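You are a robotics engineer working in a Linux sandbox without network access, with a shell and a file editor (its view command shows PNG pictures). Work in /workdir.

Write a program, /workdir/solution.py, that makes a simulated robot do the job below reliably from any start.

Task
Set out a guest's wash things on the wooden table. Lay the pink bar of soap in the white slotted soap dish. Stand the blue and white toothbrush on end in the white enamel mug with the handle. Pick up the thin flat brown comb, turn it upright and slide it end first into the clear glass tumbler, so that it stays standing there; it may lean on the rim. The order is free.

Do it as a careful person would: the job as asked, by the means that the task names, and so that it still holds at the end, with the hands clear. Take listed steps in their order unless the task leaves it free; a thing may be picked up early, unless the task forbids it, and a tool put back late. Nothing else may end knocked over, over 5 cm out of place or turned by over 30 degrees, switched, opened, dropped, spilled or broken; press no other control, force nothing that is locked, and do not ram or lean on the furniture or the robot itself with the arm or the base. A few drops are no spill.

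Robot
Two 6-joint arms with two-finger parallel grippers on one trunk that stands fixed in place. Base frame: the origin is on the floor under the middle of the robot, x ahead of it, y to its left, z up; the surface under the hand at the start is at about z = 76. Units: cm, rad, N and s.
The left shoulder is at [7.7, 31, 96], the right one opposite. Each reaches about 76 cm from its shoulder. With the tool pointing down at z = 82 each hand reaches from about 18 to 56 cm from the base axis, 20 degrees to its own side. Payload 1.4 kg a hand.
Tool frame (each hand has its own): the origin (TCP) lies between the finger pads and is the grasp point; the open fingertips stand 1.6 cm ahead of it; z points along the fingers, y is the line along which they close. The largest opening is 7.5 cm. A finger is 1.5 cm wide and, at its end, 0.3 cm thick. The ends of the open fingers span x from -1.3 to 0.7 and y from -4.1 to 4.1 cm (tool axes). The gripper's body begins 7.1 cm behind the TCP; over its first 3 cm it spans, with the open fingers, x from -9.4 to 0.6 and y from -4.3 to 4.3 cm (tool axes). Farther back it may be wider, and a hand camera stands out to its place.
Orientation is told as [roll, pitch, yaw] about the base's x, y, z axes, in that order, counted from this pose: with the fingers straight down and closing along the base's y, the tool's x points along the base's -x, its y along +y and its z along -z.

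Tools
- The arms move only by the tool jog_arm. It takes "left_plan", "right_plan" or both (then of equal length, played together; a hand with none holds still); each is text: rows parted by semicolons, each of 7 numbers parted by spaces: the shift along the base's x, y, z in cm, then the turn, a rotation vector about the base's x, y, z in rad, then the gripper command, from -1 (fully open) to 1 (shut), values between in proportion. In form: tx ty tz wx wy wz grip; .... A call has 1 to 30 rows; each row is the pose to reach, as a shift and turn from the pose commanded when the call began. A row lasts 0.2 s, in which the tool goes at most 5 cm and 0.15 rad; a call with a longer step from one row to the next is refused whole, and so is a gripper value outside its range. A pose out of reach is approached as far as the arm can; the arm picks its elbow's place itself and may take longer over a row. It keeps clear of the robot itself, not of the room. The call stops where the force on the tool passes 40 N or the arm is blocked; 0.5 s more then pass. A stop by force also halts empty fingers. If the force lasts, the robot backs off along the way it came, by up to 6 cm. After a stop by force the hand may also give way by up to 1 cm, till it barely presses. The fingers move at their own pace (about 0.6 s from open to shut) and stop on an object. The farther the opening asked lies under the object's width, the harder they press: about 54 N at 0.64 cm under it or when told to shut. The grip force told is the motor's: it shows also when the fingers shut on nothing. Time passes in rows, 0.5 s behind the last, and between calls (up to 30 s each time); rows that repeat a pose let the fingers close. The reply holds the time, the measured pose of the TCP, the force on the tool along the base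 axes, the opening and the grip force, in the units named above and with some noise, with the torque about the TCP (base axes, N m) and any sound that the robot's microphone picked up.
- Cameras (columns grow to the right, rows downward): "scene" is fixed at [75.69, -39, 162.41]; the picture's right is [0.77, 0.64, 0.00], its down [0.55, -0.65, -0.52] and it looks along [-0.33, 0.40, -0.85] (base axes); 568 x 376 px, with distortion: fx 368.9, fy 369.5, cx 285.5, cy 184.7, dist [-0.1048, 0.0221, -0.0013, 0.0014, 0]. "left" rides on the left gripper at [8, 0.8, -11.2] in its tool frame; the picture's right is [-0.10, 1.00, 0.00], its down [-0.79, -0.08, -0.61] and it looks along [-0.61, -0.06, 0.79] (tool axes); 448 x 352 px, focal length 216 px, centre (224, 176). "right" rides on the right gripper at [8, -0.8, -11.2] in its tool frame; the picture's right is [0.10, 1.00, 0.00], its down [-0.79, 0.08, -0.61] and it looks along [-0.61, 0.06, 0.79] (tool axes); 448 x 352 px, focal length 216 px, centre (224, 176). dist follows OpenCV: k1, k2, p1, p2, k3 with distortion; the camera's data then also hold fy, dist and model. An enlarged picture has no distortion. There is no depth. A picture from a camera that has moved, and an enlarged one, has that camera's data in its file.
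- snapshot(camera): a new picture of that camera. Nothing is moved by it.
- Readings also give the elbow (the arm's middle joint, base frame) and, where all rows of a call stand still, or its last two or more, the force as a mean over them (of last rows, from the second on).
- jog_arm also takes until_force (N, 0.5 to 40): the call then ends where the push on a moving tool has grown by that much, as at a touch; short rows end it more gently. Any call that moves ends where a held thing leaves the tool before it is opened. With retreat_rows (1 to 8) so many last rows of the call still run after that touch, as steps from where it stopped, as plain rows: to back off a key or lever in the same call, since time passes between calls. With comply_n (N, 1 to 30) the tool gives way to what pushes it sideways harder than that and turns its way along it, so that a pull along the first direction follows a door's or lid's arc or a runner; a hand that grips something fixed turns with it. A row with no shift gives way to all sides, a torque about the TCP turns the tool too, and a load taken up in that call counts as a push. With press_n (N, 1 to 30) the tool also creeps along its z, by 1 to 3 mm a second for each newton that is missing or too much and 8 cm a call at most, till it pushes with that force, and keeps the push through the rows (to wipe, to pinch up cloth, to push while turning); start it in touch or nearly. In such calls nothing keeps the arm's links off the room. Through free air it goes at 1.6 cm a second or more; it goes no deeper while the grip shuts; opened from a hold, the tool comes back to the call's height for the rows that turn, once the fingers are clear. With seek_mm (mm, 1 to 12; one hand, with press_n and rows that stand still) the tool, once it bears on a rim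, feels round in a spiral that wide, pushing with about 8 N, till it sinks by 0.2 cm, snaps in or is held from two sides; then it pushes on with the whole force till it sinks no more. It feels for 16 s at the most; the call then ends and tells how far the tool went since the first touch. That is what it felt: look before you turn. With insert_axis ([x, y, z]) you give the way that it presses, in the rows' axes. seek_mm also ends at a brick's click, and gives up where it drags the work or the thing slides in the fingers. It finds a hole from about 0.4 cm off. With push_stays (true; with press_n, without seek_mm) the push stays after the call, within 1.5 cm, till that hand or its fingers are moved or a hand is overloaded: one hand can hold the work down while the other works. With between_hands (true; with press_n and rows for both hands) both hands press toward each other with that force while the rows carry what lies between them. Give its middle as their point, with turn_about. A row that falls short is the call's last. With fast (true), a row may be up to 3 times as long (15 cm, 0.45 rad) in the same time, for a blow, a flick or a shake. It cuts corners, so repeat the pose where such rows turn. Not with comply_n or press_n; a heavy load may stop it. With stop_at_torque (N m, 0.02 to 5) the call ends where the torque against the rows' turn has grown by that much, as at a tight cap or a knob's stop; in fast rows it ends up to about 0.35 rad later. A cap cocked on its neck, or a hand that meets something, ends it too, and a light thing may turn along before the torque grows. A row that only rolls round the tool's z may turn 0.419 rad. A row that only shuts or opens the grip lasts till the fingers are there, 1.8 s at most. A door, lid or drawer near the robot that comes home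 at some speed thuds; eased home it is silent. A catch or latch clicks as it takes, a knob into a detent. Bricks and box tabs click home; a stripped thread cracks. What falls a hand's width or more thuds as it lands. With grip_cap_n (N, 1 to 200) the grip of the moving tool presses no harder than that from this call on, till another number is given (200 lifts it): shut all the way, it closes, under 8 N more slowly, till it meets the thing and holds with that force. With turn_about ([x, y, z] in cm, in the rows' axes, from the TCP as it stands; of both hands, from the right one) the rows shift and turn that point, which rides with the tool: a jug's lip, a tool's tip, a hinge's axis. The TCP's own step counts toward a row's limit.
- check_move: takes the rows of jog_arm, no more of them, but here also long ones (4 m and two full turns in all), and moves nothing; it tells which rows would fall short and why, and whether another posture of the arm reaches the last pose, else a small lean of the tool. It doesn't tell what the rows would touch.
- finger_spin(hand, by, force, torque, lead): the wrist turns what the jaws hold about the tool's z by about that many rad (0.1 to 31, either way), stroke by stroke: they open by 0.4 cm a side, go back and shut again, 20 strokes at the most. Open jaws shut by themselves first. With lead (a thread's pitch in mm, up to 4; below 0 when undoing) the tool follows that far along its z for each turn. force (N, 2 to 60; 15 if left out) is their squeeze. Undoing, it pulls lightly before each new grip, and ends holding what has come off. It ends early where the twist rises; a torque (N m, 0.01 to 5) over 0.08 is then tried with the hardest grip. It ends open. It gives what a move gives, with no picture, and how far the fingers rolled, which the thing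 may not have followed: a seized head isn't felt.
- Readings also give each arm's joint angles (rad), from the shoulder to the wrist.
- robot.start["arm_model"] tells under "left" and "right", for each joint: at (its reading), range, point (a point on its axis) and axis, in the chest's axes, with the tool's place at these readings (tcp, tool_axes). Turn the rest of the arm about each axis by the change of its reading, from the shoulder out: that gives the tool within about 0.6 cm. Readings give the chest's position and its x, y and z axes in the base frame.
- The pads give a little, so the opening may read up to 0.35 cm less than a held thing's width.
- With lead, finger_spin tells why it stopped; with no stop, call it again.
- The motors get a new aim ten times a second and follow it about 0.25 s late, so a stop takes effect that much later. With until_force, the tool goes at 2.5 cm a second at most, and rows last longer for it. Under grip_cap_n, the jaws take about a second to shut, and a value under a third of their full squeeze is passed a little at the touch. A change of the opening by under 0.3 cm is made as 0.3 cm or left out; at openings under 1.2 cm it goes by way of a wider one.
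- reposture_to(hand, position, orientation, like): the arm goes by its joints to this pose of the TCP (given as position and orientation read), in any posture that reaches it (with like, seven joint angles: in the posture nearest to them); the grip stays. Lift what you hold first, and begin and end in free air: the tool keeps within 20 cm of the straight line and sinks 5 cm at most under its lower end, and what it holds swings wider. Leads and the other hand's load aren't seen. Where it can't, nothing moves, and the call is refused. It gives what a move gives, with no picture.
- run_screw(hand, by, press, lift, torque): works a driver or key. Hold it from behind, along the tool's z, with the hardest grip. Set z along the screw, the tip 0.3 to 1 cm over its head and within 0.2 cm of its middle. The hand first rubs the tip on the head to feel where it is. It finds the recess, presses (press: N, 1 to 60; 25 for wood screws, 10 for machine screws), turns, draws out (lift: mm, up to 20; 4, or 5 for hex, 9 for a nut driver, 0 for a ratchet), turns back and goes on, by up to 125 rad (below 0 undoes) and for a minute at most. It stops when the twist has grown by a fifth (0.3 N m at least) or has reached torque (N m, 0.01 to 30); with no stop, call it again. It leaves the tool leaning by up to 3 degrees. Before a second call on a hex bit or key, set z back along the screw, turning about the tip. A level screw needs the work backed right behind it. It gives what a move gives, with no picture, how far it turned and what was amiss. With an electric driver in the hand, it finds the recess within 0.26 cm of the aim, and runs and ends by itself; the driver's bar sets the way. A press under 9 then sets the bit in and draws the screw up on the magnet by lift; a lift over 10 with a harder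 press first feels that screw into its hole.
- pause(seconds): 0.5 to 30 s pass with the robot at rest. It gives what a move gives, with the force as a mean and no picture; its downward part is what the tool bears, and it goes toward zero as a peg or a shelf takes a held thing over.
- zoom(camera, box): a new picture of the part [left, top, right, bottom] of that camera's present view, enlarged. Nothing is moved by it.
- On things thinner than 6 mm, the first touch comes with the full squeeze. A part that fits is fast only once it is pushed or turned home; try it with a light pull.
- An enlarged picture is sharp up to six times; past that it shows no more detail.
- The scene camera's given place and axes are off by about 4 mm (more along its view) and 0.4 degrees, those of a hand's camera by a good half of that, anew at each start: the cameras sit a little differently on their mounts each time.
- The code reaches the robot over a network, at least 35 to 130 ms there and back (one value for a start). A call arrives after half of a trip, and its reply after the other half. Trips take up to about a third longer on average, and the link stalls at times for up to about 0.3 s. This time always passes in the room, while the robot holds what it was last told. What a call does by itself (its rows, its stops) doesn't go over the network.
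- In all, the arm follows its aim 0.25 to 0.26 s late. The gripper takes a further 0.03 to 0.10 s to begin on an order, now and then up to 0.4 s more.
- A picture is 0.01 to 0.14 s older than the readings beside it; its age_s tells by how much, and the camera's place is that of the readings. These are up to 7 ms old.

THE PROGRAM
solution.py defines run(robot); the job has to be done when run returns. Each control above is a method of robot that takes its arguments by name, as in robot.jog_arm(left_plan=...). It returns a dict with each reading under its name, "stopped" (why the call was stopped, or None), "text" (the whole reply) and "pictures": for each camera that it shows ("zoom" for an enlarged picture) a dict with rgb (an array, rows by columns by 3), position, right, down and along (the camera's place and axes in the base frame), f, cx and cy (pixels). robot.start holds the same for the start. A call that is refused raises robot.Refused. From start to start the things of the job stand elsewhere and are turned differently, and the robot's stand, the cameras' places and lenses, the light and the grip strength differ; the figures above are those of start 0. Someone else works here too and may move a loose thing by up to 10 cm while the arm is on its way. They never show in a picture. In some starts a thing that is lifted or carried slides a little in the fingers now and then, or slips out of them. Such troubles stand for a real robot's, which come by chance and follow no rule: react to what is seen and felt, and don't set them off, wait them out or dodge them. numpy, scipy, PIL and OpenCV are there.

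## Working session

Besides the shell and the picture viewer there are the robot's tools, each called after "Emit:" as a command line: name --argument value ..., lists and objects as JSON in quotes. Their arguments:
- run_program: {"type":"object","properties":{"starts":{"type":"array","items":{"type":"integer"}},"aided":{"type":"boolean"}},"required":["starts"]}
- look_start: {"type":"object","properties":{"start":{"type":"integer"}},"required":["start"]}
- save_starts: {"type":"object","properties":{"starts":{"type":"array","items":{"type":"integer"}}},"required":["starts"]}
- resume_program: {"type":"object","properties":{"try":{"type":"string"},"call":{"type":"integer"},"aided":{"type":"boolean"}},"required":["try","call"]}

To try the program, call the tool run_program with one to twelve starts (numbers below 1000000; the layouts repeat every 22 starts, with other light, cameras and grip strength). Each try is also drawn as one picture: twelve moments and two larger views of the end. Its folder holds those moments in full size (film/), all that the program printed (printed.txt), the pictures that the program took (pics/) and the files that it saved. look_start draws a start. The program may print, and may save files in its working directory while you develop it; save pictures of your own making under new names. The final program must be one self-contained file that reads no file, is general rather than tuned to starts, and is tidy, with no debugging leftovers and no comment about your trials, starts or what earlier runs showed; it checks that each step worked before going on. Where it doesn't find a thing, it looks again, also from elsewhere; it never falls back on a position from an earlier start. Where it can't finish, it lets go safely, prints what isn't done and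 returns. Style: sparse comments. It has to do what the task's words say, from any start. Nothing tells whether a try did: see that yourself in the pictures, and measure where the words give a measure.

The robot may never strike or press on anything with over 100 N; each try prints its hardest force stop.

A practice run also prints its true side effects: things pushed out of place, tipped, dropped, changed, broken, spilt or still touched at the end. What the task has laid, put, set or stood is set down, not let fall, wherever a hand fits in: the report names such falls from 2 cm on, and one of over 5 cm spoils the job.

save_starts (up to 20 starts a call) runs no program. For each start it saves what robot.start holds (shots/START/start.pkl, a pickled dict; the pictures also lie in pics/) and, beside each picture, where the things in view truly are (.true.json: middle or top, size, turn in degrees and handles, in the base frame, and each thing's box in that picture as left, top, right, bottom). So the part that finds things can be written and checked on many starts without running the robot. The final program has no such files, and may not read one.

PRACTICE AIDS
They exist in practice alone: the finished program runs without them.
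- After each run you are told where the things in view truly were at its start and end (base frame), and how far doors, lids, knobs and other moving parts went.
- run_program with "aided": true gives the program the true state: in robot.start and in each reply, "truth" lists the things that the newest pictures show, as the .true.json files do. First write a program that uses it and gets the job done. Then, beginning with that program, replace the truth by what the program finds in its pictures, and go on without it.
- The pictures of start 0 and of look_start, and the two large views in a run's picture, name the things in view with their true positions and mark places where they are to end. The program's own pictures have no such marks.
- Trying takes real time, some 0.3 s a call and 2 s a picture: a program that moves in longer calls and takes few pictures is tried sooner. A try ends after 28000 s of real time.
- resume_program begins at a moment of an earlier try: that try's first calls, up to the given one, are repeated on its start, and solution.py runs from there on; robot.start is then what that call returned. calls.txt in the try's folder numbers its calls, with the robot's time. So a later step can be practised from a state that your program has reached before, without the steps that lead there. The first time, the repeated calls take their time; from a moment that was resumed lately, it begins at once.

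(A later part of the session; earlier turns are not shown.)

```bash
cd /workdir && cat src/e_arm.py src/f_plan.py
```

```text
# ---------------------------------------------------------------- moving the arms

PARK = np.array([-1.45, -0.15, 1.85, 1.2, np.pi / 2, 0.0])
JOINT_COST = np.array([1.0, 1.0, 0.8, 0.5, 0.5, 0.3])
ROW_LIMIT = 30


class Arm:
    def __init__(self, rig, name):
        self.rig, self.name, self.side = rig, name, SIDES[name]
        self.calibration = Calibration(self.side)
        self.aim, self.opening = self.read(), self.gap
        self.load = None  # name and pose in the tool frame of the thing that is held

    def read(self):
        position, angles = (self.rig.reading[f"{self.name}_{key}"] for key in ("position", "orientation"))
        return pose(position, Rotation.from_euler("xyz", angles).as_matrix()) @ DOWN

    @property
    def q(self):
        return solve(self.side, self.read())[0]

    @property
    def tool(self):
        return self.calibration.tool(self.q)

    @property
    def gap(self):
        return self.rig.reading[self.name + "_finger_gap"]

    def balls(self, q, gap):
        """Tool pose, centres and radii in the map; the links come first."""
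        tool, links, link_radii = chain(self.side, q + self.calibration.offsets)
        hand, hand_radii = hand_balls(gap)
        frame = self.calibration.frame
        return frame @ tool, apply(frame, np.concatenate([links, apply(tool, hand)], -2)), np.r_[link_radii, hand_radii]

    def clearance(self, q, gap, load=None, touch=()):
        """Free space round each ball of the arm and its load; fingertips and load may meet what is in touch."""
        tool, centres, radii = self.balls(q, gap)
        world, bulky = self.rig.world, np.flatnonzero(radii > 1.0)
        if load:
            points, radius = BALLS[load[0]]
            centres = np.concatenate([centres, apply(tool @ load[1], points)], -2)
            radii = np.r_[radii, np.full(len(points), radius)]
        skip = load[:1] if load else ()
        free = world.distance(centres, (*skip, *touch))
        for name in touch:
            free[..., bulky] = np.minimum(free[..., bulky], world.distance_to(name, centres[..., bulky, :]) + 0.5)
        for where, size in (PLATFORM, MAST):
            free = np.minimum(free, box_distance(centres, self.calibration.frame @ where, size))
        other = self.rig.other(self)
        _, theirs, their_radii = other.balls(other.q, other.gap)
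        some = np.r_[:LINK_BALLS, LINK_BALLS:len(theirs):5, -4]
        free = np.minimum(free, ball_distance(centres, theirs[some], their_radii[some] + 1.5))
        free[..., 13:] = np.minimum(free[..., 13:], ball_distance(centres[..., 13:, :], centres[..., :6, :], radii[:6]))
        free[..., LINK_BALLS:] = np.minimum(free[..., LINK_BALLS:], ball_distance(
            centres[..., LINK_BALLS:, :], centres[..., 6:11, :], radii[6:11]))
        free[..., :2] = np.inf
        return free - radii

    def route(self, goal, margin=2.5):
        """Joint angles that lead to the goal through free space, or None."""
        def clearance(q):
            return self.clearance(q, max(self.gap, self.opening), self.load)

        start = self.q
        needed = np.minimum(margin, clearance(np.array([start, goal])).min(0) - 0.15)
        random = np.random.default_rng(0)
        for count, spread in ((0, 0.0), (120, 0.3), (250, 0.7)):
            vias = start + random.random((count, 1)) * (goal - start)
            vias += random.normal(size=(count, 6)) * random.uniform(0.3, 1.2, (count, 1)) * spread
            vias = vias[solve(self.side, chain(self.side, vias)[0])[1] > 0.05] if count else vias
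            vias = vias[((vias > JOINT_LOW) & (vias < JOINT_HIGH)).all(1)]
            nodes = np.vstack([start, goal, vias[(clearance(vias) > needed).all(1)] if count else vias])
            costs, tested = norm((nodes[:, None] - nodes) * JOINT_COST) + 0.05, {}
            while len(tested) < 400:
                before = csgraph.dijkstra(costs, indices=1, return_predecessors=True)[1]
                if before[0] < 0:
                    break
                legs = [(0, before[0])]
                while legs[-1][1] != 1:
                    legs.append((legs[-1][1], before[legs[-1][1]]))
                for i, j in legs:
                    if (i, j) not in tested:
                        tested[i, j] = np.linspace(nodes[i], nodes[j], int(costs[i, j] / 0.02) + 3)[1:]
                        if (clearance(tested[i, j]) < needed).any():
                            costs[i, j] = costs[j, i] = np.inf
                            break
                else:
                    return np.concatenate([tested[leg] for leg in legs])
        return None

    def send(self, poses, **options):
        """One call of jog_arm through poses as the motors read them; tells whether it ran through."""
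        rows = np.c_[difference(np.asarray(poses), self.aim), np.full(len(poses), 1 - 2 * self.opening / FULL_GAP)]
        plan = ";".join(" ".join(f"{value:.4f}" for value in row) for row in rows)
        reply = self.rig.call("jog_arm", **{self.name + "_plan": plan}, **options)
        went = not reply["stopped"] and "out of reach" not in reply["text"]
        self.aim = poses[-1] if went and "press_n" not in options else self.read()
        return went

    def follow(self, path, step):
        """Run along dense joint angles, by about step cm a row, with a soft start and stop."""
        poses = np.concatenate([[self.aim], chain(self.side, path)[0]])
        moves = difference(poses[1:], poses[:-1])
        way = np.r_[0, np.cumsum(np.maximum(norm(moves[:, :3]) / step, norm(moves[:, 3:]) / min(0.045 * step, 0.135)) + 1e-6)]
        rows = []
        for at in np.r_[np.linspace(0.4, way[-1] - 0.4, int(way[-1]) + 2) if way[-1] > 1 else [], way[-1]]:
            k = min(np.searchsorted(way, at, "right") - 1, len(moves) - 1)
            rows.append(displaced(poses[k], moves[k] * (at - way[k]) / (way[k + 1] - way[k])))
        for first in range(0, len(rows), ROW_LIMIT):
            if not self.send(rows[first:first + ROW_LIMIT]):
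                raise Stopped(f"the {self.name} arm was stopped: {self.rig.reading['stopped'] or 'out of reach'}")

    def travel(self, goal):
        path = self.route(goal)
        path = self.route(goal, 1.0) if path is None else path
        if path is None:
            raise Trouble(f"there is no free way for the {self.name} arm")
        self.follow(path, 2.8 if self.load else 4.2)

    def line(self, *targets, step=1.5):
        """Move the tool straight through the targets."""
        corners = [self.tool, *targets]
        poses = np.concatenate([between(a, b, int(norm(difference(a, b)) / 0.5) + 1) for a, b in zip(corners, corners[1:])])
        path, room = self.calibration.joints(poses)
        if room.min() < -0.02:
            raise Trouble(f"the {self.name} arm does not reach there")
        self.follow(path, step)

    def settle(self, target, within=0.12, rounds=4):
        """Make up for friction and sag until the readings show the target."""
        wanted = chain(self.side, self.calibration.joints(target)[0])[0]
        for _ in range(rounds):
            error = np.clip(difference(wanted, self.read()), -np.repeat([1.5, 0.06], 3), np.repeat([1.5, 0.06], 3))
            if norm(error[:3]) < within and norm(error[3:]) < 0.07 * within:
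                break
            self.send([displaced(self.aim, error)] * 2)

    def rest(self):
        self.send([self.aim])

    def set_fingers(self, opening, **options):
        self.opening = float(np.clip(opening, 0.0, FULL_GAP))
        self.send([self.aim] * 3, **options)


class Rig:
    def __init__(self, robot):
        self.robot, self.reading, self.world = robot, robot.start, World()
        self.arms = [Arm(self, name) for name in SIDES]

    def other(self, arm):
        return self.arms[arm is self.arms[0]]

    def call(self, tool, **arguments):
        reply = getattr(self.robot, tool)(**arguments)
        if "left_position" in reply:
            self.reading = reply
        return reply


# ---------------------------------------------------------------- choosing grips and ways to set down

OPENINGS = {"soap": 7.5, "toothbrush": 4.0, "comb": 6.8}
RELEASES = {"soap": 6.7, "toothbrush": 4.0, "comb": 6.0}
TILTS = {"toothbrush": 9.0, "comb": 8.0}
PLAY = {"toothbrush": 3.15, "comb": 2.65}
APPROACH = 7.0
HALF_TURN = turn("z", np.pi)

# The thing is taken in the pose `frame`, with the tool at `grip` in that frame, and set down at `rest`.
Way = namedtuple("Way", "cost arm frame grip rest home")


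def raised(t, height):
    return shift(z=height) @ t


def grips(name):
    """Tool poses in the thing's frame and their costs. A long thing is to stand on its -x end."""
    leans = np.radians([-32, -24, -16, -8, 0, 8, 16, 24, 32, 39, 45])
    alongs = {"soap": [0, -1, 1], "toothbrush": [2.2, 3.5], "comb": [5.2, 6.5]}[name]
    flip, lean, along = grid([0, np.pi], leans, alongs).T
    tool = turn("z", flip) @ turn("y", -lean) @ DOWN
    if name == "soap":
        return shift(along) @ tool @ shift(0.1, 0.0, -0.7), 1.2 * lean ** 2 + 0.4 * abs(along)
    tips = apply(tool, FINGER_TIP)
    tool = shift(along - tips[..., 0].mean(1), 0.0, -SIZES[name][2] / 2 - tips[..., 2].min(1)) @ tool
    return tool, (2.0 if name == "comb" else 0.7) * np.maximum(lean + 0.2, 0) + 0.2 * (along - alongs[0])


def rests(name, home):
    """Poses of a thing in its home and their costs."""
    floor = shift(*home[:2, 3], TABLE + FLOORS[HOMES[name]])
    if name == "soap":
        steps = [0, -0.12, 0.12, -0.24, 0.24]
        flip, skew, nod, roll = grid([0, np.pi], steps, steps, steps + [-0.36, 0.36]).T
        turned = pose(rotation=home[:3, :3]) @ turn("z", flip + skew) @ turn("y", nod) @ turn("x", roll)
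        height = SOAP[2] / 2 + 2.8 * abs(nod) + 1.4 * abs(roll)
        return floor @ shift(z=height) @ turned, sum(3 * abs(a) + 12 * a ** 2 for a in (skew, 1.3 * nod, roll))
    heading, share, aside = grid(np.arange(36) * np.pi / 18, [1.0, 2.0], [0, -0.15, 0.15]).T
    tilt = np.radians(share * TILTS[name])
    upright = turn("x", aside * (0.6 if name == "comb" else 1.0)) @ turn("y", tilt - np.pi / 2)
    poses = floor @ turn("z", heading) @ shift(PLAY[name] - 7.8 * np.tan(tilt), 0, 0.15) @ upright @ shift(SIZES[name][0] / 2)
    return poses, 1.5 * (share - 1) + 7 * abs(aside)


def hover_height(name, home):
    return SIZES[home][2] - FLOORS[home] + 2.5 if home else APPROACH


def withdrawn(name, home, tool):
    return raised(tool @ shift(z=-6.0), 1.0) if home and name != "soap" else raised(tool, 5.0)


def reach_cost(arm, series):
    """Joints along each series of tool poses, and a cost that grows toward the limits."""
    q, room = arm.calibration.joints(np.stack(series, -3))
    return q, np.where(room.min(-1) > 0.04, 0.1 / np.maximum(room.min(-1), 0.04), np.inf)


def crowding(arm, q, gap, load=None, touch=()):
    free = arm.clearance(q, gap, load, touch).min((-2, -1))
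    return np.where(free > 0.2, 1.5 / np.maximum(free + 0.3, 0.5) ** 1.5, np.inf)


def pick_options(arm, name):
    """Grips on a thing where it lies: its frames, the grips, their costs and the joints above them."""
    where = arm.rig.world.things[name]
    holds, costs = grips(name)
    frames = np.repeat([where, where @ HALF_TURN][:1 + (name == "comb")], len(holds), 0)
    holds, costs = np.resize(holds, frames.shape), np.resize(costs, len(frames))
    q, cost = reach_cost(arm, [raised(frames @ holds, height) for height in (APPROACH, 3.0, 0.0)])
    costs = costs + cost + crowding(arm, q, OPENINGS[name], touch=("table", name))
    usable = np.isfinite(costs)
    return frames[usable], holds[usable], costs[usable] + 0.1 * norm((q[usable, 0] - arm.q) * JOINT_COST), q[usable, 0]


def ways(arm, name, picks, places, home):
    """The cheapest workable pairs of a grip and a place to set down, best first."""
    (frames, holds, pick_costs, starts), (poses, place_costs) = picks, places
    i, j = np.indices((len(holds), len(poses))).reshape(2, -1)
    tools, height = poses[j] @ holds[i], hover_height(name, home)
    near = np.isfinite(reach_cost(arm, [tools])[1])
    i, j, tools = i[near], j[near], tools[near]
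    q, cost = reach_cost(arm, [raised(tools, height), raised(tools, height / 2), tools, withdrawn(name, home, tools)])
    cost += pick_costs[i] + place_costs[j] + 0.35 * norm((q[:, 0] - starts[i]) * JOINT_COST)
    order, found = np.argsort(cost)[:np.isfinite(cost).sum()], []
    for part in (order[k:k + 150] for k in range(0, min(len(order), 3000), 150)):
        if found and cost[part[0]] + 0.4 > found[0].cost:
            break
        touch = ("table", home) if home else ("table",)
        total = cost[part] + crowding(arm, q[part, :3], RELEASES[name], (name, inverse(holds[i[part]])[:, None]), touch)
        total += 0.3 * crowding(arm, q[part, 3:], RELEASES[name], touch=(name,))
        found += [Way(c, arm, frames[i[k]], holds[i[k]], poses[j[k]], home) for c, k in zip(total, part) if c < np.inf]
        found.sort(key=lambda way: way.cost)
    return found


def ways_home(name, picks):
    found = [way for arm, options in picks.items()
             for way in ways(arm, name, options, rests(name, arm.rig.world.things[HOMES[name]]), HOMES[name])]
    return sorted(found, key=lambda way: way.cost)


def free_spots(world, name, near):
    """Poses in which a thing would lie on the bare table with room round it, and their costs."""
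    places = grid(np.arange(28, 56, 4.5), np.arange(-32, 33, 4.5), np.arange(12) * np.pi / 6)
    poses = resting(name, places.T)
    points = apply(poses, BALLS[name][0])
    room = world.distance(points, ("table", name)).min(1)
    inland = ndimage.binary_erosion(world.top, iterations=3)[tuple((points[..., :2] - world.area.low).astype(int).T)]
    usable = (room > 4.5) & inland.all(0)
    return poses[usable], (6 / np.maximum(room, 1) + 0.02 * norm(places[:, :2] - near[:2, 3]))[usable]


def way_round(rig, name, picks):
    """The best way to lay a thing somewhere else from where it can be taken home, or None."""
    world, best = rig.world, None
    before = world.things.get(name)
    poses, costs = free_spots(world, name, before if before is not None else next(iter(picks)).tool)
    for heading in np.unique(poses[:, :2, 0].round(2), axis=0):
        alike = norm(poses[:, :2, 0] - heading) < 0.1
        for side in (poses[:, 1, 3] > 10, poses[:, 1, 3] < -10, abs(poses[:, 1, 3]) <= 10):
            places = poses[alike & side], costs[alike & side]
            first = [way for arm, options in picks.items() for way in ways(arm, name, options, places, None)[:1]]
            first = min(first, key=lambda way: way.cost, default=None)
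            if first is None or (best and 0.5 * first.cost + 1.5 > best.cost):
                continue
            world.things[name] = first.rest
            then = ways_home(name, {arm: pick_options(arm, name) for arm in rig.arms})
            if then and (best is None or 0.5 * first.cost + then[0].cost < best.cost):
                best = first._replace(cost=0.5 * first.cost + then[0].cost)
    world.things.pop(name, None)
    if before is not None:
        world.things[name] = before
    return best


def plan(rig, name, picks):
    """Ways to take a thing home or, where that is much easier, to lay it elsewhere first."""
    direct = ways_home(name, picks)
    if direct and direct[0].cost < 5.0:
        return direct
    indirect = way_round(rig, name, picks)
    if indirect and (not direct or indirect.cost + 1.5 < direct[0].cost):
        return [indirect] + direct
    return direct
```

```bash
cd /workdir && cat src/g_eyes.py src/h_job.py; cat dev/hook.py dev/show.py dev/t14.py dev/load.py
```

```text
# ---------------------------------------------------------------- looking

SIGHT = np.array([-0.34, 0.0, 0.94])
HAND_CAMERA = np.array([8.0, 0.0, -11.2])


def surroundings(where, radius, height):
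    return grid([-radius, radius], [-radius, radius], [0, height]) + [*where[:2, 3], TABLE]


class Eyes:
    def __init__(self, rig):
        self.rig, self.overview = rig, View(rig.robot.start["pictures"]["scene"])
        self.grain = self.scene_gains = None

    def view(self, picture, camera=None):
        view = View(picture)
        view.camera = view.camera if camera is None else camera
        for arm in self.rig.arms:
            view.hide(*arm.balls(arm.q, arm.gap)[1:])
        return view

    def bare(self, view):
        """A copy of a view without the things that could be taken for wood."""
        view, things = copy.copy(view), self.rig.world.things
        view.clear = view.clear.copy()
        if "comb" in things:
            view.hide(apply(things["comb"], BALLS["comb"][0]), np.full(len(BALLS["comb"][0]), 1.3))
        if "tumbler" in things:
            view.hide(apply(things["tumbler"], grid([0], [0], [-3, 0, 3])), np.full(3, 4.4))
        for arm in self.rig.arms:
            if arm.load:
                points = apply(arm.tool @ arm.load[1], BALLS[arm.load[0]][0])
                view.hide(points, np.full(len(points), BALLS[arm.load[0]][1] + 0.6))
        return view

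    def zoom(self, low, size):
        low = np.clip(low, 0, self.overview.size - size)
        box = [int(value) for value in (*low, *(low + size))]
        return self.view(self.rig.call("zoom", camera="scene", box=box)["pictures"]["zoom"])

    def whole_table(self):
        overview = self.overview
        marks = overview.project(grid(np.linspace(12, 84, 20), np.linspace(-55, 50, 20), [TABLE]))[0]
        size = overview.size * min(0.11 * overview.focal[0] / norm(overview.camera[:3, 3] - [45, 0, TABLE]), 1.0)
        low, high = np.clip([marks.min(0), marks.max(0)], 0, overview.size)
        steps = [np.linspace(a, b - s, max(int(np.ceil((b - a - s) / (0.9 * s))), 0) + 1) for a, b, s in zip(low, high, size)]
        look = Look([self.zoom(corner, size) for corner in grid(*steps)
                     if ((marks > corner) & (marks < corner + size)).all(1).sum() > 3], self.scene_gains)
        self.scene_gains = look.gains
        return look

    def scene(self, points):
        marks = self.overview.project(points)[0]
        size = self.overview.size * np.clip((np.ptp(marks, axis=0) / self.overview.size).max(), 1 / 6, 0.6)
        return Look([self.zoom((marks.min(0) + marks.max(0) - size) / 2, size)], self.scene_gains)

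    def hand(self, arm):
        """A picture from a hand, placed by the wood grain where possible, which also calibrates the arm."""
        picture, calibration = self.rig.call("snapshot", camera=arm.name)["pictures"][arm.name], arm.calibration
        seat = inverse(arm.read()) @ View(picture).camera
        view = self.view(picture, arm.tool @ calibration.mount @ seat)
        camera = self.grain.register(self.bare(view), 5 if len(calibration.samples) > 1 else 11)
        error = np.full(6, np.inf) if camera is None else difference(camera, view.camera)
        placed = (norm(error[:3]) < 1.5 and norm(error[3:]) < 0.06) if len(calibration.samples) > 2 else camera is not None
        if placed:
            calibration.add(arm.q, camera @ inverse(seat))
            view.camera = camera
        return Look([view]) if placed or len(calibration.samples) > 2 else None

    def blocked(self, eyes, points, centres, radii):
        """The share of points that the balls hide from each eye."""
        ray = points - eyes[..., None, :]
        along = np.clip((centres[..., None, :, :] - eyes[..., None, None, :]) @ ray[..., None] / (ray ** 2).sum(-1)[..., None, None], 0, 1)
        nearest = eyes[..., None, None, :] + along * ray[..., None, :]
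        return (norm(nearest - centres[..., None, :, :]) < radii).any(-1).mean(-1)

    def watch(self, point, arms, slope=0.0):
        """Bring a free hand's camera to bear on a point, at about slope rad off the vertical; gives the look."""
        yaw, lean, distance = grid(np.arange(24) * np.pi / 12, np.radians([-20, -5, 10, 25, 40]), [23, 28, 34]).T
        tools = turn("z", yaw) @ turn("y", -lean) @ DOWN
        eyes = point - distance[:, None] * (tools[:, :3, :3] @ SIGHT)
        tools[:, :3, 3] = eyes - tools[:, :3, :3] @ HAND_CAMERA
        options = []
        for arm in arms:
            other = self.rig.other(arm)
            q, cost = reach_cost(arm, [tools])
            free = arm.clearance(q[:, 0], FULL_GAP).min(-1)
            cost += 1.5 * abs(lean + 0.35 - slope) + 0.04 * distance + 0.3 * norm((q[:, 0] - arm.q) * JOINT_COST)
            cost += 5 * self.blocked(eyes, point + grid([-3, 3], [-3, 3], [0]), *other.balls(other.q, other.gap)[1:])
            options += [(c, arm, joints) for c, joints in zip(np.where(free > 3, cost, np.inf), q[:, 0]) if c < np.inf]
        for _, arm, joints in sorted(options, key=lambda option: option[0])[:4]:
            if arm.route(joints) is not None:
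                arm.travel(joints)
                arm.rest()
                return self.hand(arm)
        return None


# ---------------------------------------------------------------- the job

SURVEY = [(25, 22, 101, -10, 0), (33, 12, 97, -95, -5), (50, 14, 98, -20, 22), (42, 22, 97, 65, 12)]
SQUEEZE = {"soap": 30, "toothbrush": 30, "comb": 30}


def apart(name, a, b):
    """How far the ends of a thing move between two of its poses."""
    ends = grid([-0.5, 0.5], [0], [0]) * SIZES[name] * (PATTERNS[name].period > 0)
    turns = [np.eye(4)] + [HALF_TURN] * (PATTERNS[name].period == np.pi)
    return min(norm(apply(a, ends) - apply(b @ t, ends)).max() for t in turns)


class Job:
    def __init__(self, robot):
        self.rig = Rig(robot)
        self.eyes, self.world, self.arms = Eyes(self.rig), self.rig.world, self.rig.arms

    def park(self, *arms):
        for arm in arms:
            if norm(arm.q - PARK) > 0.15:
                arm.travel(PARK)

    def locate(self, name, looks, near=None, radius=20.0):
        looks = [look for look in looks if look]
        score, place = search(name, looks, near if near is None else near[:2, 3], radius)
        if score < PATTERNS[name].least:
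            return False
        self.world.things[name] = resting(name, place)
        return True

    def survey(self):
        self.park(*self.arms)
        looks = [self.eyes.whole_table()]
        for name in ("comb", "tumbler"):
            self.locate(name, looks)
        self.eyes.grain = GrainMap([self.eyes.bare(view) for view in looks[0].views])
        known, self.world.things = self.world.things, {}
        for arm in self.arms:
            for x, y, z, yaw, lean in SURVEY:
                tool = shift(x, y * arm.side, z) @ turn("z", np.radians(yaw) * arm.side) @ turn("y", -np.radians(lean)) @ DOWN
                arm.travel(solve(arm.side, tool)[0])
                arm.rest()
                looks.append(self.eyes.hand(arm))
            self.park(arm)
        looks = [look for look in looks if look]
        for name in SIZES:
            self.locate(name, looks)
        for x, y in grid([22, 40, 58], [-8, -28, 12]):
            for name in SIZES.keys() - self.world.things.keys():
                looks.append(self.eyes.watch(np.array([x, y, TABLE + 5]), [self.arms[int(y < 0)]]))
                self.park(self.arms[int(y < 0)])
                self.locate(name, looks[-1:])
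        self.world.carve([look for look in looks if look])

    def touch_down(self, arm, target):
        arm.line(raised(target, 0.5), step=1.0)
        arm.settle(raised(target, 0.5))
        for depth in (1.1, 0.5, 0.5):
            height = arm.tool[2, 3]
            arm.send([raised(arm.aim, -depth * share) for share in (0.4, 0.8, 1, 1)])
            if height - arm.tool[2, 3] < depth - 0.3 and arm.tool[2, 3] < target[2, 3] + 0.25:
                break

    def pick(self, name):
        for _ in range(4):
            way = plan(self.rig, name, {arm: pick_options(arm, name) for arm in self.arms})[0]
            arm, before = way.arm, self.world.things[name]
            self.park(self.rig.other(arm))
            arm.opening = OPENINGS[name]
            above = raised(way.frame @ way.grip, APPROACH)
            arm.travel(arm.calibration.joints(above)[0])
            arm.settle(above, 0.4, 1)
            looks = [self.eyes.hand(arm), self.eyes.scene(surroundings(before, 18, 3))]
            if not self.locate(name, looks, before):
                raise Trouble("lost")
            now = self.world.things[name]
            if apart(name, now, before) < 1.5:
                break
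        frame = now if now[:3, 0] @ way.frame[:3, 0] > 0 else now @ HALF_TURN
        target = frame @ way.grip
        arm.line(raised(target, APPROACH - 1.0), raised(target, SIZES[name][2] + 0.8), step=2.0)
        arm.settle(raised(target, SIZES[name][2] + 0.8))
        self.eyes.hand(arm), self.eyes.scene(surroundings(before, 12, 3))
        if name == "soap":
            arm.line(target, step=1.0)
            arm.settle(target)
        else:
            self.touch_down(arm, target)
        arm.set_fingers(0.0, grip_cap_n=SQUEEZE[name])
        arm.load = name, inverse(way.grip)
        del self.world.things[name]
        arm.line(raised(target, APPROACH))
        self.eyes.hand(arm), self.eyes.scene(apply(arm.tool @ arm.load[1], grid([-11, 11], [-5, 5], [-5, 5])))
        return way

    def place(self, name, way):
        arm, height = way.arm, hover_height(name, way.home)
        target = way.rest @ way.grip
        off = np.eye(4)
        if way.home and name != "soap":
            off = shift(*(self.world.things[way.home][:2, 3] - (way.rest @ shift(-SIZES[name][0] / 2))[:2, 3]))
        arm.travel(arm.calibration.joints(off @ raised(target, height))[0])
        arm.settle(off @ raised(target, height), 0.4, 1)
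        self.eyes.hand(arm), self.eyes.scene(apply(arm.tool @ arm.load[1], grid([-11, 11], [-5, 5], [-5, 5])))
        if way.home:
            before = self.world.things[way.home]
            self.locate(way.home, [self.eyes.scene(surroundings(before, 16, 9))], before)
            target = shift(*(self.world.things[way.home] - before)[:3, 3]) @ target
        arm.line(off @ raised(target, height - 1.5))
        arm.settle(off @ raised(target, height - 1.5))
        self.eyes.scene(apply(arm.tool @ arm.load[1], grid([-11, 11], [-5, 5], [-5, 5])))
        arm.line(off @ raised(target, height - 3.5), target)
        arm.settle(target, 0.2, 2)
        self.eyes.scene(apply(arm.tool @ arm.load[1], grid([-11, 11], [-5, 5], [-5, 5])))
        self.world.things[name], arm.load = target @ arm.load[1], None
        arm.set_fingers(RELEASES[name])
        arm.line(withdrawn(name, way.home, target))
        self.eyes.hand(arm), self.eyes.scene(apply(self.world.things[name], grid([-11, 11], [-8, 8], [-8, 8])))

    def run(self):
        self.survey()
        for name in HOMES:
            for _ in range(2):
                try:
                    way = self.pick(name)
                    self.place(name, way)
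                except Trouble as trouble:
                    print(trouble)
                    return
                if way.home:
                    break
        self.park(*self.arms)
        self.eyes.whole_table()


def run(robot):
    Job(robot).run()


# ======== practice hook
import pickle as _pk, time as _tm, traceback as _tb
np.set_printoptions(precision=2, suppress=True, linewidth=200)
_LOG = open('log.txt', 'w'); _SHOTS = []; _N = [0]; _JOB = [None]
def _log(*a):
    print(*a, file=_LOG, flush=True)
def _truth(reply):
    t = reply.get('truth') or []
    t = t.get('things', []) if isinstance(t, dict) else t
    return {x['name']: (x['centre'], x.get('yaw'), x.get('tilt')) for x in t if 'centre' in x and x['name'] in ('bar of soap', 'soap dish', 'toothbrush', 'enamel mug', 'comb', 'tumbler')}
_call = Rig.call
def _mycall(self, tool, **kw):
    r = _call(self, tool, **kw); _N[0] += 1
    if tool == 'jog_arm':
        h = 'left' if 'left_plan' in kw else 'right'; a = self.arms[h == 'right']
        rows = kw[h + '_plan'].split(';')
        _log('  #%d t%.1f %s n%d %s d=%s tool=%s F=%s gap %.2f gf %.0f %s %s' % (_N[0], r['time_s'], h[0], len(rows), {k: v for k, v in kw.items() if 'plan' not in k} or '', np.array(rows[-1].split(), float)[:3], a.tool[:3, 3], np.array(r[h + '_contact_force']).round(0), r[h + '_finger_gap'], r[h + '_grip_force'], r['stopped'] or '', {k: v for k, v in r.items() if not k.startswith(('left', 'right', 'chest', 'time', 'stopped', 'text', 'pictures', 'truth'))} or ''))
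        if 'out of reach' in r['text']: _log('   !! ', r['text'][-300:])
    else:
        self._truth = _truth(r)
    return r
Rig.call = _mycall
def _wrap(cls, name, show):
    f = getattr(cls, name) if cls else globals()[name]
    def g(*a, **k):
        t = _tm.process_time(); out = f(*a, **k)
        s = show(out, *a, **k)
        if s: _log('%s %s (%.1fs)' % (name, s, _tm.process_time() - t))
        return out
    setattr(cls, name, g) if cls else globals().__setitem__(name, g)
def _keep(kind, eyes, look):
    if look is None: return 'None'
    rig = eyes.rig
    _SHOTS.append(dict(kind=kind, n=_N[0], gains=look.gains, views=[dict(rgb=v.rgb.astype(np.uint8), clear=v.clear > 0, camera=v.camera, focal=v.focal, centre=v.centre) for v in look.views], things=dict(rig.world.things),
        arms=[dict(tool=a.tool, load=a.load, gap=a.gap, mount=a.calibration.mount) for a in rig.arms], truth=rig._truth))
    return '[%d] #%d %s' % (len(_SHOTS) - 1, _N[0], kind)
_wrap(Eyes, 'hand', lambda o, s, arm: _keep(arm.name, s, o))
_wrap(Eyes, 'scene', lambda o, s, p: _keep('scene', s, o))
_wrap(Eyes, 'whole_table', lambda o, s: _keep('table', s, o))
_wrap(GrainMap, 'register', lambda o, s, v, span: 'FAIL' if o is None else str(difference(o, v.camera) * [1, 1, 1, 57, 57, 57]))
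_wrap(None, 'search', lambda o, name, *a, **k: '%s %.2f %s' % (name, o[0], o[1] * [1, 1, 57.3]))
def _way(w):
    z = w.grip[:3, 2]; flip = w.grip[1, 1] < 0
    return '%.1f %s flip%d lean %.0f along %.1f -> %s %s dn %.0f' % (w.cost, w.arm.name, flip, np.degrees(np.arctan2(z[0] * (-1 if flip else 1), -z[2])), w.grip[0, 3], w.home, w.rest[:3, 3], np.degrees(np.arccos(-(w.rest @ w.grip)[2, 2])))
_wrap(None, 'plan', lambda o, rig, name, *a: '==== %s %s' % (name, _way(o[0]) if o else 'NONE'))
_wrap(Arm, 'settle', lambda o, s, t, *a, **k: str(difference(s.tool, t) * [1, 1, 1, 57, 57, 57]))
_wrap(Arm, 'route', lambda o, s, *a, **k: 'NONE' if o is None else '')
for _n in ('fit',):
    if _n in globals(): _wrap(None, _n, lambda o, name, *a, **k: '%s %.2f' % (name, o[0]))
_run = run
def run(robot):
    try:
        _run(robot)
    except Exception:
        _log(_tb.format_exc()); raise
    finally:
        _pk.dump(_SHOTS, open('shots.pkl', 'wb'))
import sys,pickle,numpy as np
sys.path.insert(0,'/workdir/dev')
from mont import mont
S=pickle.load(open(sys.argv[1]+'/shots.pkl','rb'))
idx=[]
for a in sys.argv[2:]:
    if '-' in a[1:]: lo,hi=a.split('-'); idx+=range(int(lo),int(hi)+1)
    else: idx.append(int(a))
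import cv2
ims=[]
for i in idx:
    im=S[i]['views'][0]['rgb'][...,::-1].copy()
    if im.shape[1]>500: im=cv2.resize(im,(448,297),interpolation=cv2.INTER_AREA)
    ims.append(im)
mont(ims,'/workdir/dev/m.png',4 if len(ims)>9 else 3,0.85 if len(ims)>9 else 1.0,idx)
exec(open('/workdir/dev/load.py').read())
TN={'soap':'bar of soap','toothbrush':'toothbrush','comb':'comb','dish':'soap dish','mug':'enamel mug','tumbler':'tumbler'}
for run in sys.argv[1:]:
    S=pickle.load(open(run+'/shots.pkl','rb')); o=run[5:]; prev=None
    k=next(i for i,x in enumerate(S) if len(x['things'])==6); T0=S[0]['truth']; T=truth(int(run.split('start')[1]))
    off=np.r_[np.mean([S[k]['things'][n][:2,3]-T[n][:2] for n in T],0),0]
    for i,x in enumerate(S):
        for a in x['arms']:
            if a['load'] and TN[a['load'][0]] in x['truth']:
                n=a['load'][0]; c,yaw,tilt=x['truth'][TN[n]]; P=a['tool']@a['load'][1]
                d=P[:3,:3].T@(np.array(c)+off-P[:3,3]); e=np.degrees(np.arcsin(abs(P[2,0])))
                if n!=prev: o+='\n   '+n[:5]; prev=n
                o+=' %d:%s%+.0f'%(i,np.round(d,1),tilt-e)
    print(o.replace('  ',' ').replace('[ ','['))
import sys,glob,pickle,time,os
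sys.path.insert(0,'/workdir/dev')
exec(''.join(open(f).read() for f in sorted(glob.glob('/workdir/src/*.py'))))
from kin import truth as _truth
from mont import mont
np.set_printoptions(precision=2,suppress=True,linewidth=200)
def truth(s):
    T=_truth(s)
    if s%22==15: T['soap dish']={'centre':[67.3,5.5,77.2],'yaw':104}
    out={}
    for k,n in [('soap','bar of soap'),('dish','soap dish'),('toothbrush','toothbrush'),('comb','comb'),('tumbler','tumbler')]:
        out[k]=np.r_[T[n]['centre'][:2],np.radians(T[n]['yaw'])]
    y=np.radians(T['enamel mug']['yaw']); out['mug']=np.r_[np.array(T['enamel mug']['centre'][:2])-1.5*np.array([np.cos(y),np.sin(y)]),y]
    return out
def rd(r,h):
    return pose(r[h+'_position'],Rotation.from_euler('xyz',r[h+'_orientation']).as_matrix())@DOWN
def hide_robot(v,r,cal):
    for h in SIDES:
        q=solve(SIDES[h],rd(r,h))[0]
        t,c,rad=chain(SIDES[h],q+cal[h].offsets); hc,hr=hand_balls(r[h+'_finger_gap'])
        v.hide(apply(cal[h].frame,np.r_[c,apply(t,hc)]),np.r_[rad,hr])
def survey(run):
    if os.path.exists(run+'/sv.pkl'): 
        o=pickle.load(open(run+'/sv.pkl','rb'))
    else: o=None
    d=pickle.load(open(run+'/data.pkl','rb'))
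    cal={h:Calibration(SIDES[h]) for h in SIDES}
    tiles=[View(t) for t in d['tiles']]
    for v in tiles: hide_robot(v,d['parked'],cal)
    hands=[]; cams=[]
    if o is None: M=GrainMap(tiles)
    for k,(h,c,r,p) in enumerate(d['shots']):
        v=View(p); t=rd(r,h); q=solve(SIDES[h],t)[0]; rel=inverse(t)@v.camera
        v.camera=cal[h].tool(q)@cal[h].mount@rel; pred=v.camera
        hide_robot(v,r,cal)
        cam=M.register(v,11 if len(cal[h].samples)<1 else 5) if o is None else o[k]
        cams.append(cam)
        if cam is None: print(run,k,'FAIL'); continue
        if o is None: print(h[0],difference(cam@inverse(rel),pred@inverse(rel))*[1,1,1,57,57,57],end=' ' if k%4<3 else '\n')
        cal[h].add(q,cam@inverse(rel)); v.camera=cam; hands.append(v)
    pickle.dump(cams,open(run+'/sv.pkl','wb'))
    return tiles,hands,cal
RUNS=[(int(r.split('start')[1]),r) for r in sorted(glob.glob('/workdir/runs/008_*'),key=lambda r:int(r.split('start')[1]))]
```

```bash
cd /workdir && ls runs | tail -40 && cat runs/010_start15/log.txt | cut -c1-220 | tail -90; nproc; free -g | head -2; df -h /workdir | tail -1
```

```text
003_start0
004_start0
005_start0
005_start14
005_start20
006_start20
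007_start20
008_start1
008_start10
008_start11
008_start12
008_start15
008_start16
008_start17
008_start19
008_start3
008_start6
008_start8
008_start9
009_start0
010_start1
010_start11
010_start15
010_start16
010_start2
010_start3
010_start4
010_start5
011_start11
012_start11
settle [-0.   -0.02 -0.08 -0.02 -0.    0.06] (0.0s)
register [ 0.12  0.07  0.02 -0.03  0.13 -0.03] (0.3s)
hand [24] #76 right (0.3s)
scene [25] #77 scene (0.0s)
  #78 t118.2 r n4  d=[ 0.08  0.04 -0.97] tool=[ 44.22 -18.53  78.61] F=[-0.  0.  1.] gap 4.00 gf 0  
  #79 t119.2 r n2  d=[-0.26 -0.04 -0.58] tool=[ 44.04 -18.61  78.09] F=[-0.  0.  3.] gap 4.00 gf 0  
settle [ 0.07 -0.03  0.04  0.12 -0.22  0.07] (0.0s)
  #80 t120.7 r n4  d=[ 0.   0.  -1.1] tool=[ 43.94 -18.59  77.26] F=[-0.  0.  4.] gap 3.98 gf 0  
  #81 t122.1 r n4  d=[ 0.   0.  -0.5] tool=[ 43.94 -18.59  77.22] F=[-0.  0.  8.] gap 3.98 gf 0  
  #82 t124.5 r n3 {'grip_cap_n': 30} d=[0. 0. 0.] tool=[ 43.99 -18.56  77.23] F=[-0.  0.  6.] gap 0.94 gf 33  
  #83 t126.8 r n8  d=[ 0.23 -0.01  8.68] tool=[ 43.66 -18.76  83.88] F=[ 2.  2. -3.] gap 0.94 gf 33  
register [-0.04  0.1  -0.09 -0.03  0.04  0.06] (0.2s)
hand [26] #84 right (0.3s)
scene [27] #85 scene (0.0s)
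  #86 t131.6 r n17  d=[17.44  6.2  14.84] tool=[ 62.15 -11.82  98.76] F=[ 3. -0.  2.] gap 0.94 gf 33  
  #87 t132.6 r n2  d=[-0.12  0.31 -0.46] tool=[ 61.94 -11.47  98.39] F=[-1. -0.  2.] gap 0.94 gf 32  
settle [-0.08  0.04  0.09  0.09 -0.17 -0.07] (0.0s)
register FAIL (0.0s)
hand [28] #88 right (0.0s)
scene [29] #89 scene (0.0s)
scene [30] #90 scene (0.0s)
search mug 0.95 [ 61.49 -12.18   0.  ] (0.0s)
  #91 t134.5 r n4  d=[ 0.17 -0.29 -1.04] tool=[ 62.08 -11.53  97.22] F=[-3. -1.  1.] gap 0.94 gf 33  
  #92 t135.5 r n2  d=[-0.01  0.03 -0.42] tool=[ 62.07 -11.51  96.73] F=[-1. -1.  0.] gap 0.94 gf 33  
settle [ 0.01 -0.01 -0.08  0.08  0.1   0.02] (0.0s)
scene [31] #93 scene (0.0s)
  #94 t137.9 r n8  d=[ 1.32  1.47 -8.16] tool=[ 63.02 -10.18  88.25] F=[-5. -2.  3.] gap 0.94 gf 33  
  #95 t138.9 r n2  d=[ 0.26  0.14 -0.04] tool=[ 63.3  -10.04  88.28] F=[-5. -1.  1.] gap 0.94 gf 33  
settle [ 0.02 -0.01  0.07 -0.11 -0.07  0.22] (0.0s)
scene [32] #96 scene (0.0s)
  #97 t140.5 r n3  d=[0. 0. 0.] tool=[ 63.37 -10.04  88.3 ] F=[-3. -1.  1.] gap 4.03 gf 0  
  #98 t142.6 r n7  d=[-4.14 -4.66  1.9 ] tool=[ 59.5  -14.5   89.48] F=[ 6.  1. -3.] gap 4.03 gf 0  
register FAIL (0.0s)
hand [33] #99 right (0.1s)
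scene [34] #100 scene (0.0s)
plan ==== comb 1.3 left flip0 lean -16 along 5.6 -> tumbler [40.71 -7.41 86.01] dn 66 (0.1s)
  #101 t148.4 r n23  d=[-49.74 -39.53   9.1 ] tool=[ 10.22 -53.71  99.86] F=[ 2. -1. -1.] gap 4.03 gf 0  
  #102 t152.0 l n15  d=[ 28.28 -34.77 -16.03] tool=[37.62 19.94 84.98] F=[0. 2. 3.] gap 6.71 gf 0  
  #103 t153.1 l n2  d=[-0.29 -0.25 -0.28] tool=[37.32 19.7  84.6 ] F=[0. 0. 1.] gap 6.71 gf 0  
settle [ 0.    0.02 -0.08  0.05  0.18  0.04] (0.0s)
register [-0.11  0.72  0.22 -0.15 -0.89 -0.12] (0.5s)
hand [35] #104 left (0.5s)
scene [36] #105 scene (0.0s)
search comb 0.95 [ 38.37  14.13 101.38] (0.2s)
  #106 t155.7 l n5  d=[ 0.3  -0.13 -5.58] tool=[37.49 19.76 79.13] F=[-3.  1.  3.] gap 6.71 gf 0  
  #107 t156.8 l n2  d=[-0.22 -0.15 -0.23] tool=[37.16 19.51 78.79] F=[ 0. -1.  2.] gap 6.71 gf 0  
  #108 t157.8 l n2  d=[0.12 0.08 0.09] tool=[37.17 19.61 78.78] F=[ 1. -1.  0.] gap 6.71 gf 0  
  #109 t158.8 l n2  d=[ 0.11 -0.01  0.1 ] tool=[37.17 19.59 78.78] F=[-1.  0. -0.] gap 6.71 gf 0  
  #110 t159.9 l n2  d=[0.11 0.01 0.1 ] tool=[37.22 19.58 78.81] F=[ 0. -0. -1.] gap 6.71 gf 0  
settle [-0.05 -0.02 -0.08  0.08  0.09  0.07] (0.0s)
register [ 0.11 -0.14  0.21 -0.07  0.59  0.21] (0.4s)
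hand [37] #111 left (0.5s)
scene [38] #112 scene (0.0s)
  #113 t161.5 l n1  d=[-0.05  0.12 -0.88] tool=[37.57 19.57 78.62] F=[ 0. -0.  2.] gap 6.71 gf 0  
  #114 t162.6 l n2  d=[-0.3   0.03 -0.41] tool=[37.11 19.6  78.03] F=[-0. -0.  2.] gap 6.71 gf 0  
  #115 t163.6 l n2  d=[0.16 0.   0.15] tool=[37.06 19.62 77.92] F=[-2. -0.  1.] gap 6.71 gf 0  
  #116 t164.6 l n2  d=[ 0.21 -0.02  0.25] tool=[37.1  19.61 77.92] F=[-0. -0. -1.] gap 6.71 gf 0  
  #117 t165.6 l n2  d=[ 0.17 -0.01  0.25] tool=[37.13 19.55 78.  ] F=[-0.  0. -2.] gap 6.71 gf 0  
settle [-0.14 -0.05 -0.18  0.04  0.2  -0.11] (0.0s)
  #118 t167.1 l n4  d=[ 0.   0.  -1.1] tool=[37.65 19.58 77.73] F=[-0.  1.  2.] gap 6.71 gf 0  
  #119 t169.7 l n3 {'grip_cap_n': 30} d=[0. 0. 0.] tool=[37.11 19.35 77.78] F=[0. 0. 3.] gap 3.91 gf 28  
  #120 t171.9 l n8  d=[-0.26  0.05  7.42] tool=[36.99 19.52 84.16] F=[ 0.  0. -2.] gap 3.91 gf 29  
register [-0.34  0.33 -0.03 -0.53 -0.77 -0.11] (0.4s)
hand [39] #121 left (0.4s)
scene [40] #122 scene (0.0s)
  #123 t179.2 l n28  d=[  3.57 -24.05  16.5 ] tool=[ 40.1   -5.06 102.21] F=[ 2.  0. -0.] gap 3.91 gf 28  
settle [ 0.16  0.24 -0.04 -0.45  0.12  0.24] (0.0s)
register FAIL (0.0s)
hand [41] #124 left (0.1s)
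scene [42] #125 scene (0.0s)
scene [43] #126 scene (0.0s)
search tumbler 0.55 [39.75 -4.8   0.  ] (0.0s)
  #127 t181.2 l n4  d=[-0.01 -0.01 -1.5 ] tool=[ 39.91  -5.18 101.3 ] F=[-0.  1.  2.] gap 3.91 gf 28  
  #128 t182.2 l n2  d=[ 0.01 -0.12 -0.54] tool=[ 39.99  -5.24 100.45] F=[-1.  2. -0.] gap 3.91 gf 28  
  #129 t183.2 l n2  d=[-0.06 -0.06  0.29] tool=[ 39.92  -5.33 100.45] F=[-2.  1. -1.] gap 3.91 gf 28  
  #130 t184.3 l n2  d=[0.01 0.03 0.29] tool=[ 39.99  -5.35 100.53] F=[-0. -1. -1.] gap 3.91 gf 28  
  #131 t185.3 l n2  d=[-0.06  0.05  0.21] tool=[ 39.98  -5.34 100.53] F=[ 2. -1. -1.] gap 3.91 gf 28  
settle [ 0.05 -0.04 -0.21  0.15  0.   -0.13] (0.0s)
scene [44] #132 scene (0.0s)
  #133 t187.8 l n9  d=[ 0.63 -1.48 -9.28] tool=[40.6  -6.67 92.22] F=[2. 0. 2.] gap 3.91 gf 28  
  #134 t188.9 l n2  d=[-0.14 -0.08 -0.47] tool=[40.42 -6.74 91.68] F=[1. 0. 2.] gap 3.91 gf 28  
settle [-0.04  0.01 -0.07  0.04  0.05  0.09] (0.0s)
scene [45] #135 scene (0.0s)
  #136 t190.5 l n3  d=[0. 0. 0.] tool=[40.39 -6.71 91.55] F=[-2.  2.  0.] gap 6.01 gf 0  
  #137 t192.5 l n7  d=[-1.75  5.21  3.96] tool=[38.76 -1.83 95.08] F=[ 3. -2. -1.] gap 6.01 gf 0  
register FAIL (0.0s)
hand [46] #138 left (0.1s)
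scene [47] #139 scene (0.0s)
  #140 t198.2 l n24  d=[-30.54  55.56   6.73] tool=[  6.95  56.22 100.4 ] F=[ 1.  0. -2.] gap 6.01 gf 0  
whole_table [48] #146 table (0.2s)
2
               total        used        free      shared  buff/cache   available
Mem:               3           0           3           0           0           3
/dev/vda        252G  2.4G   79G   3% /
```

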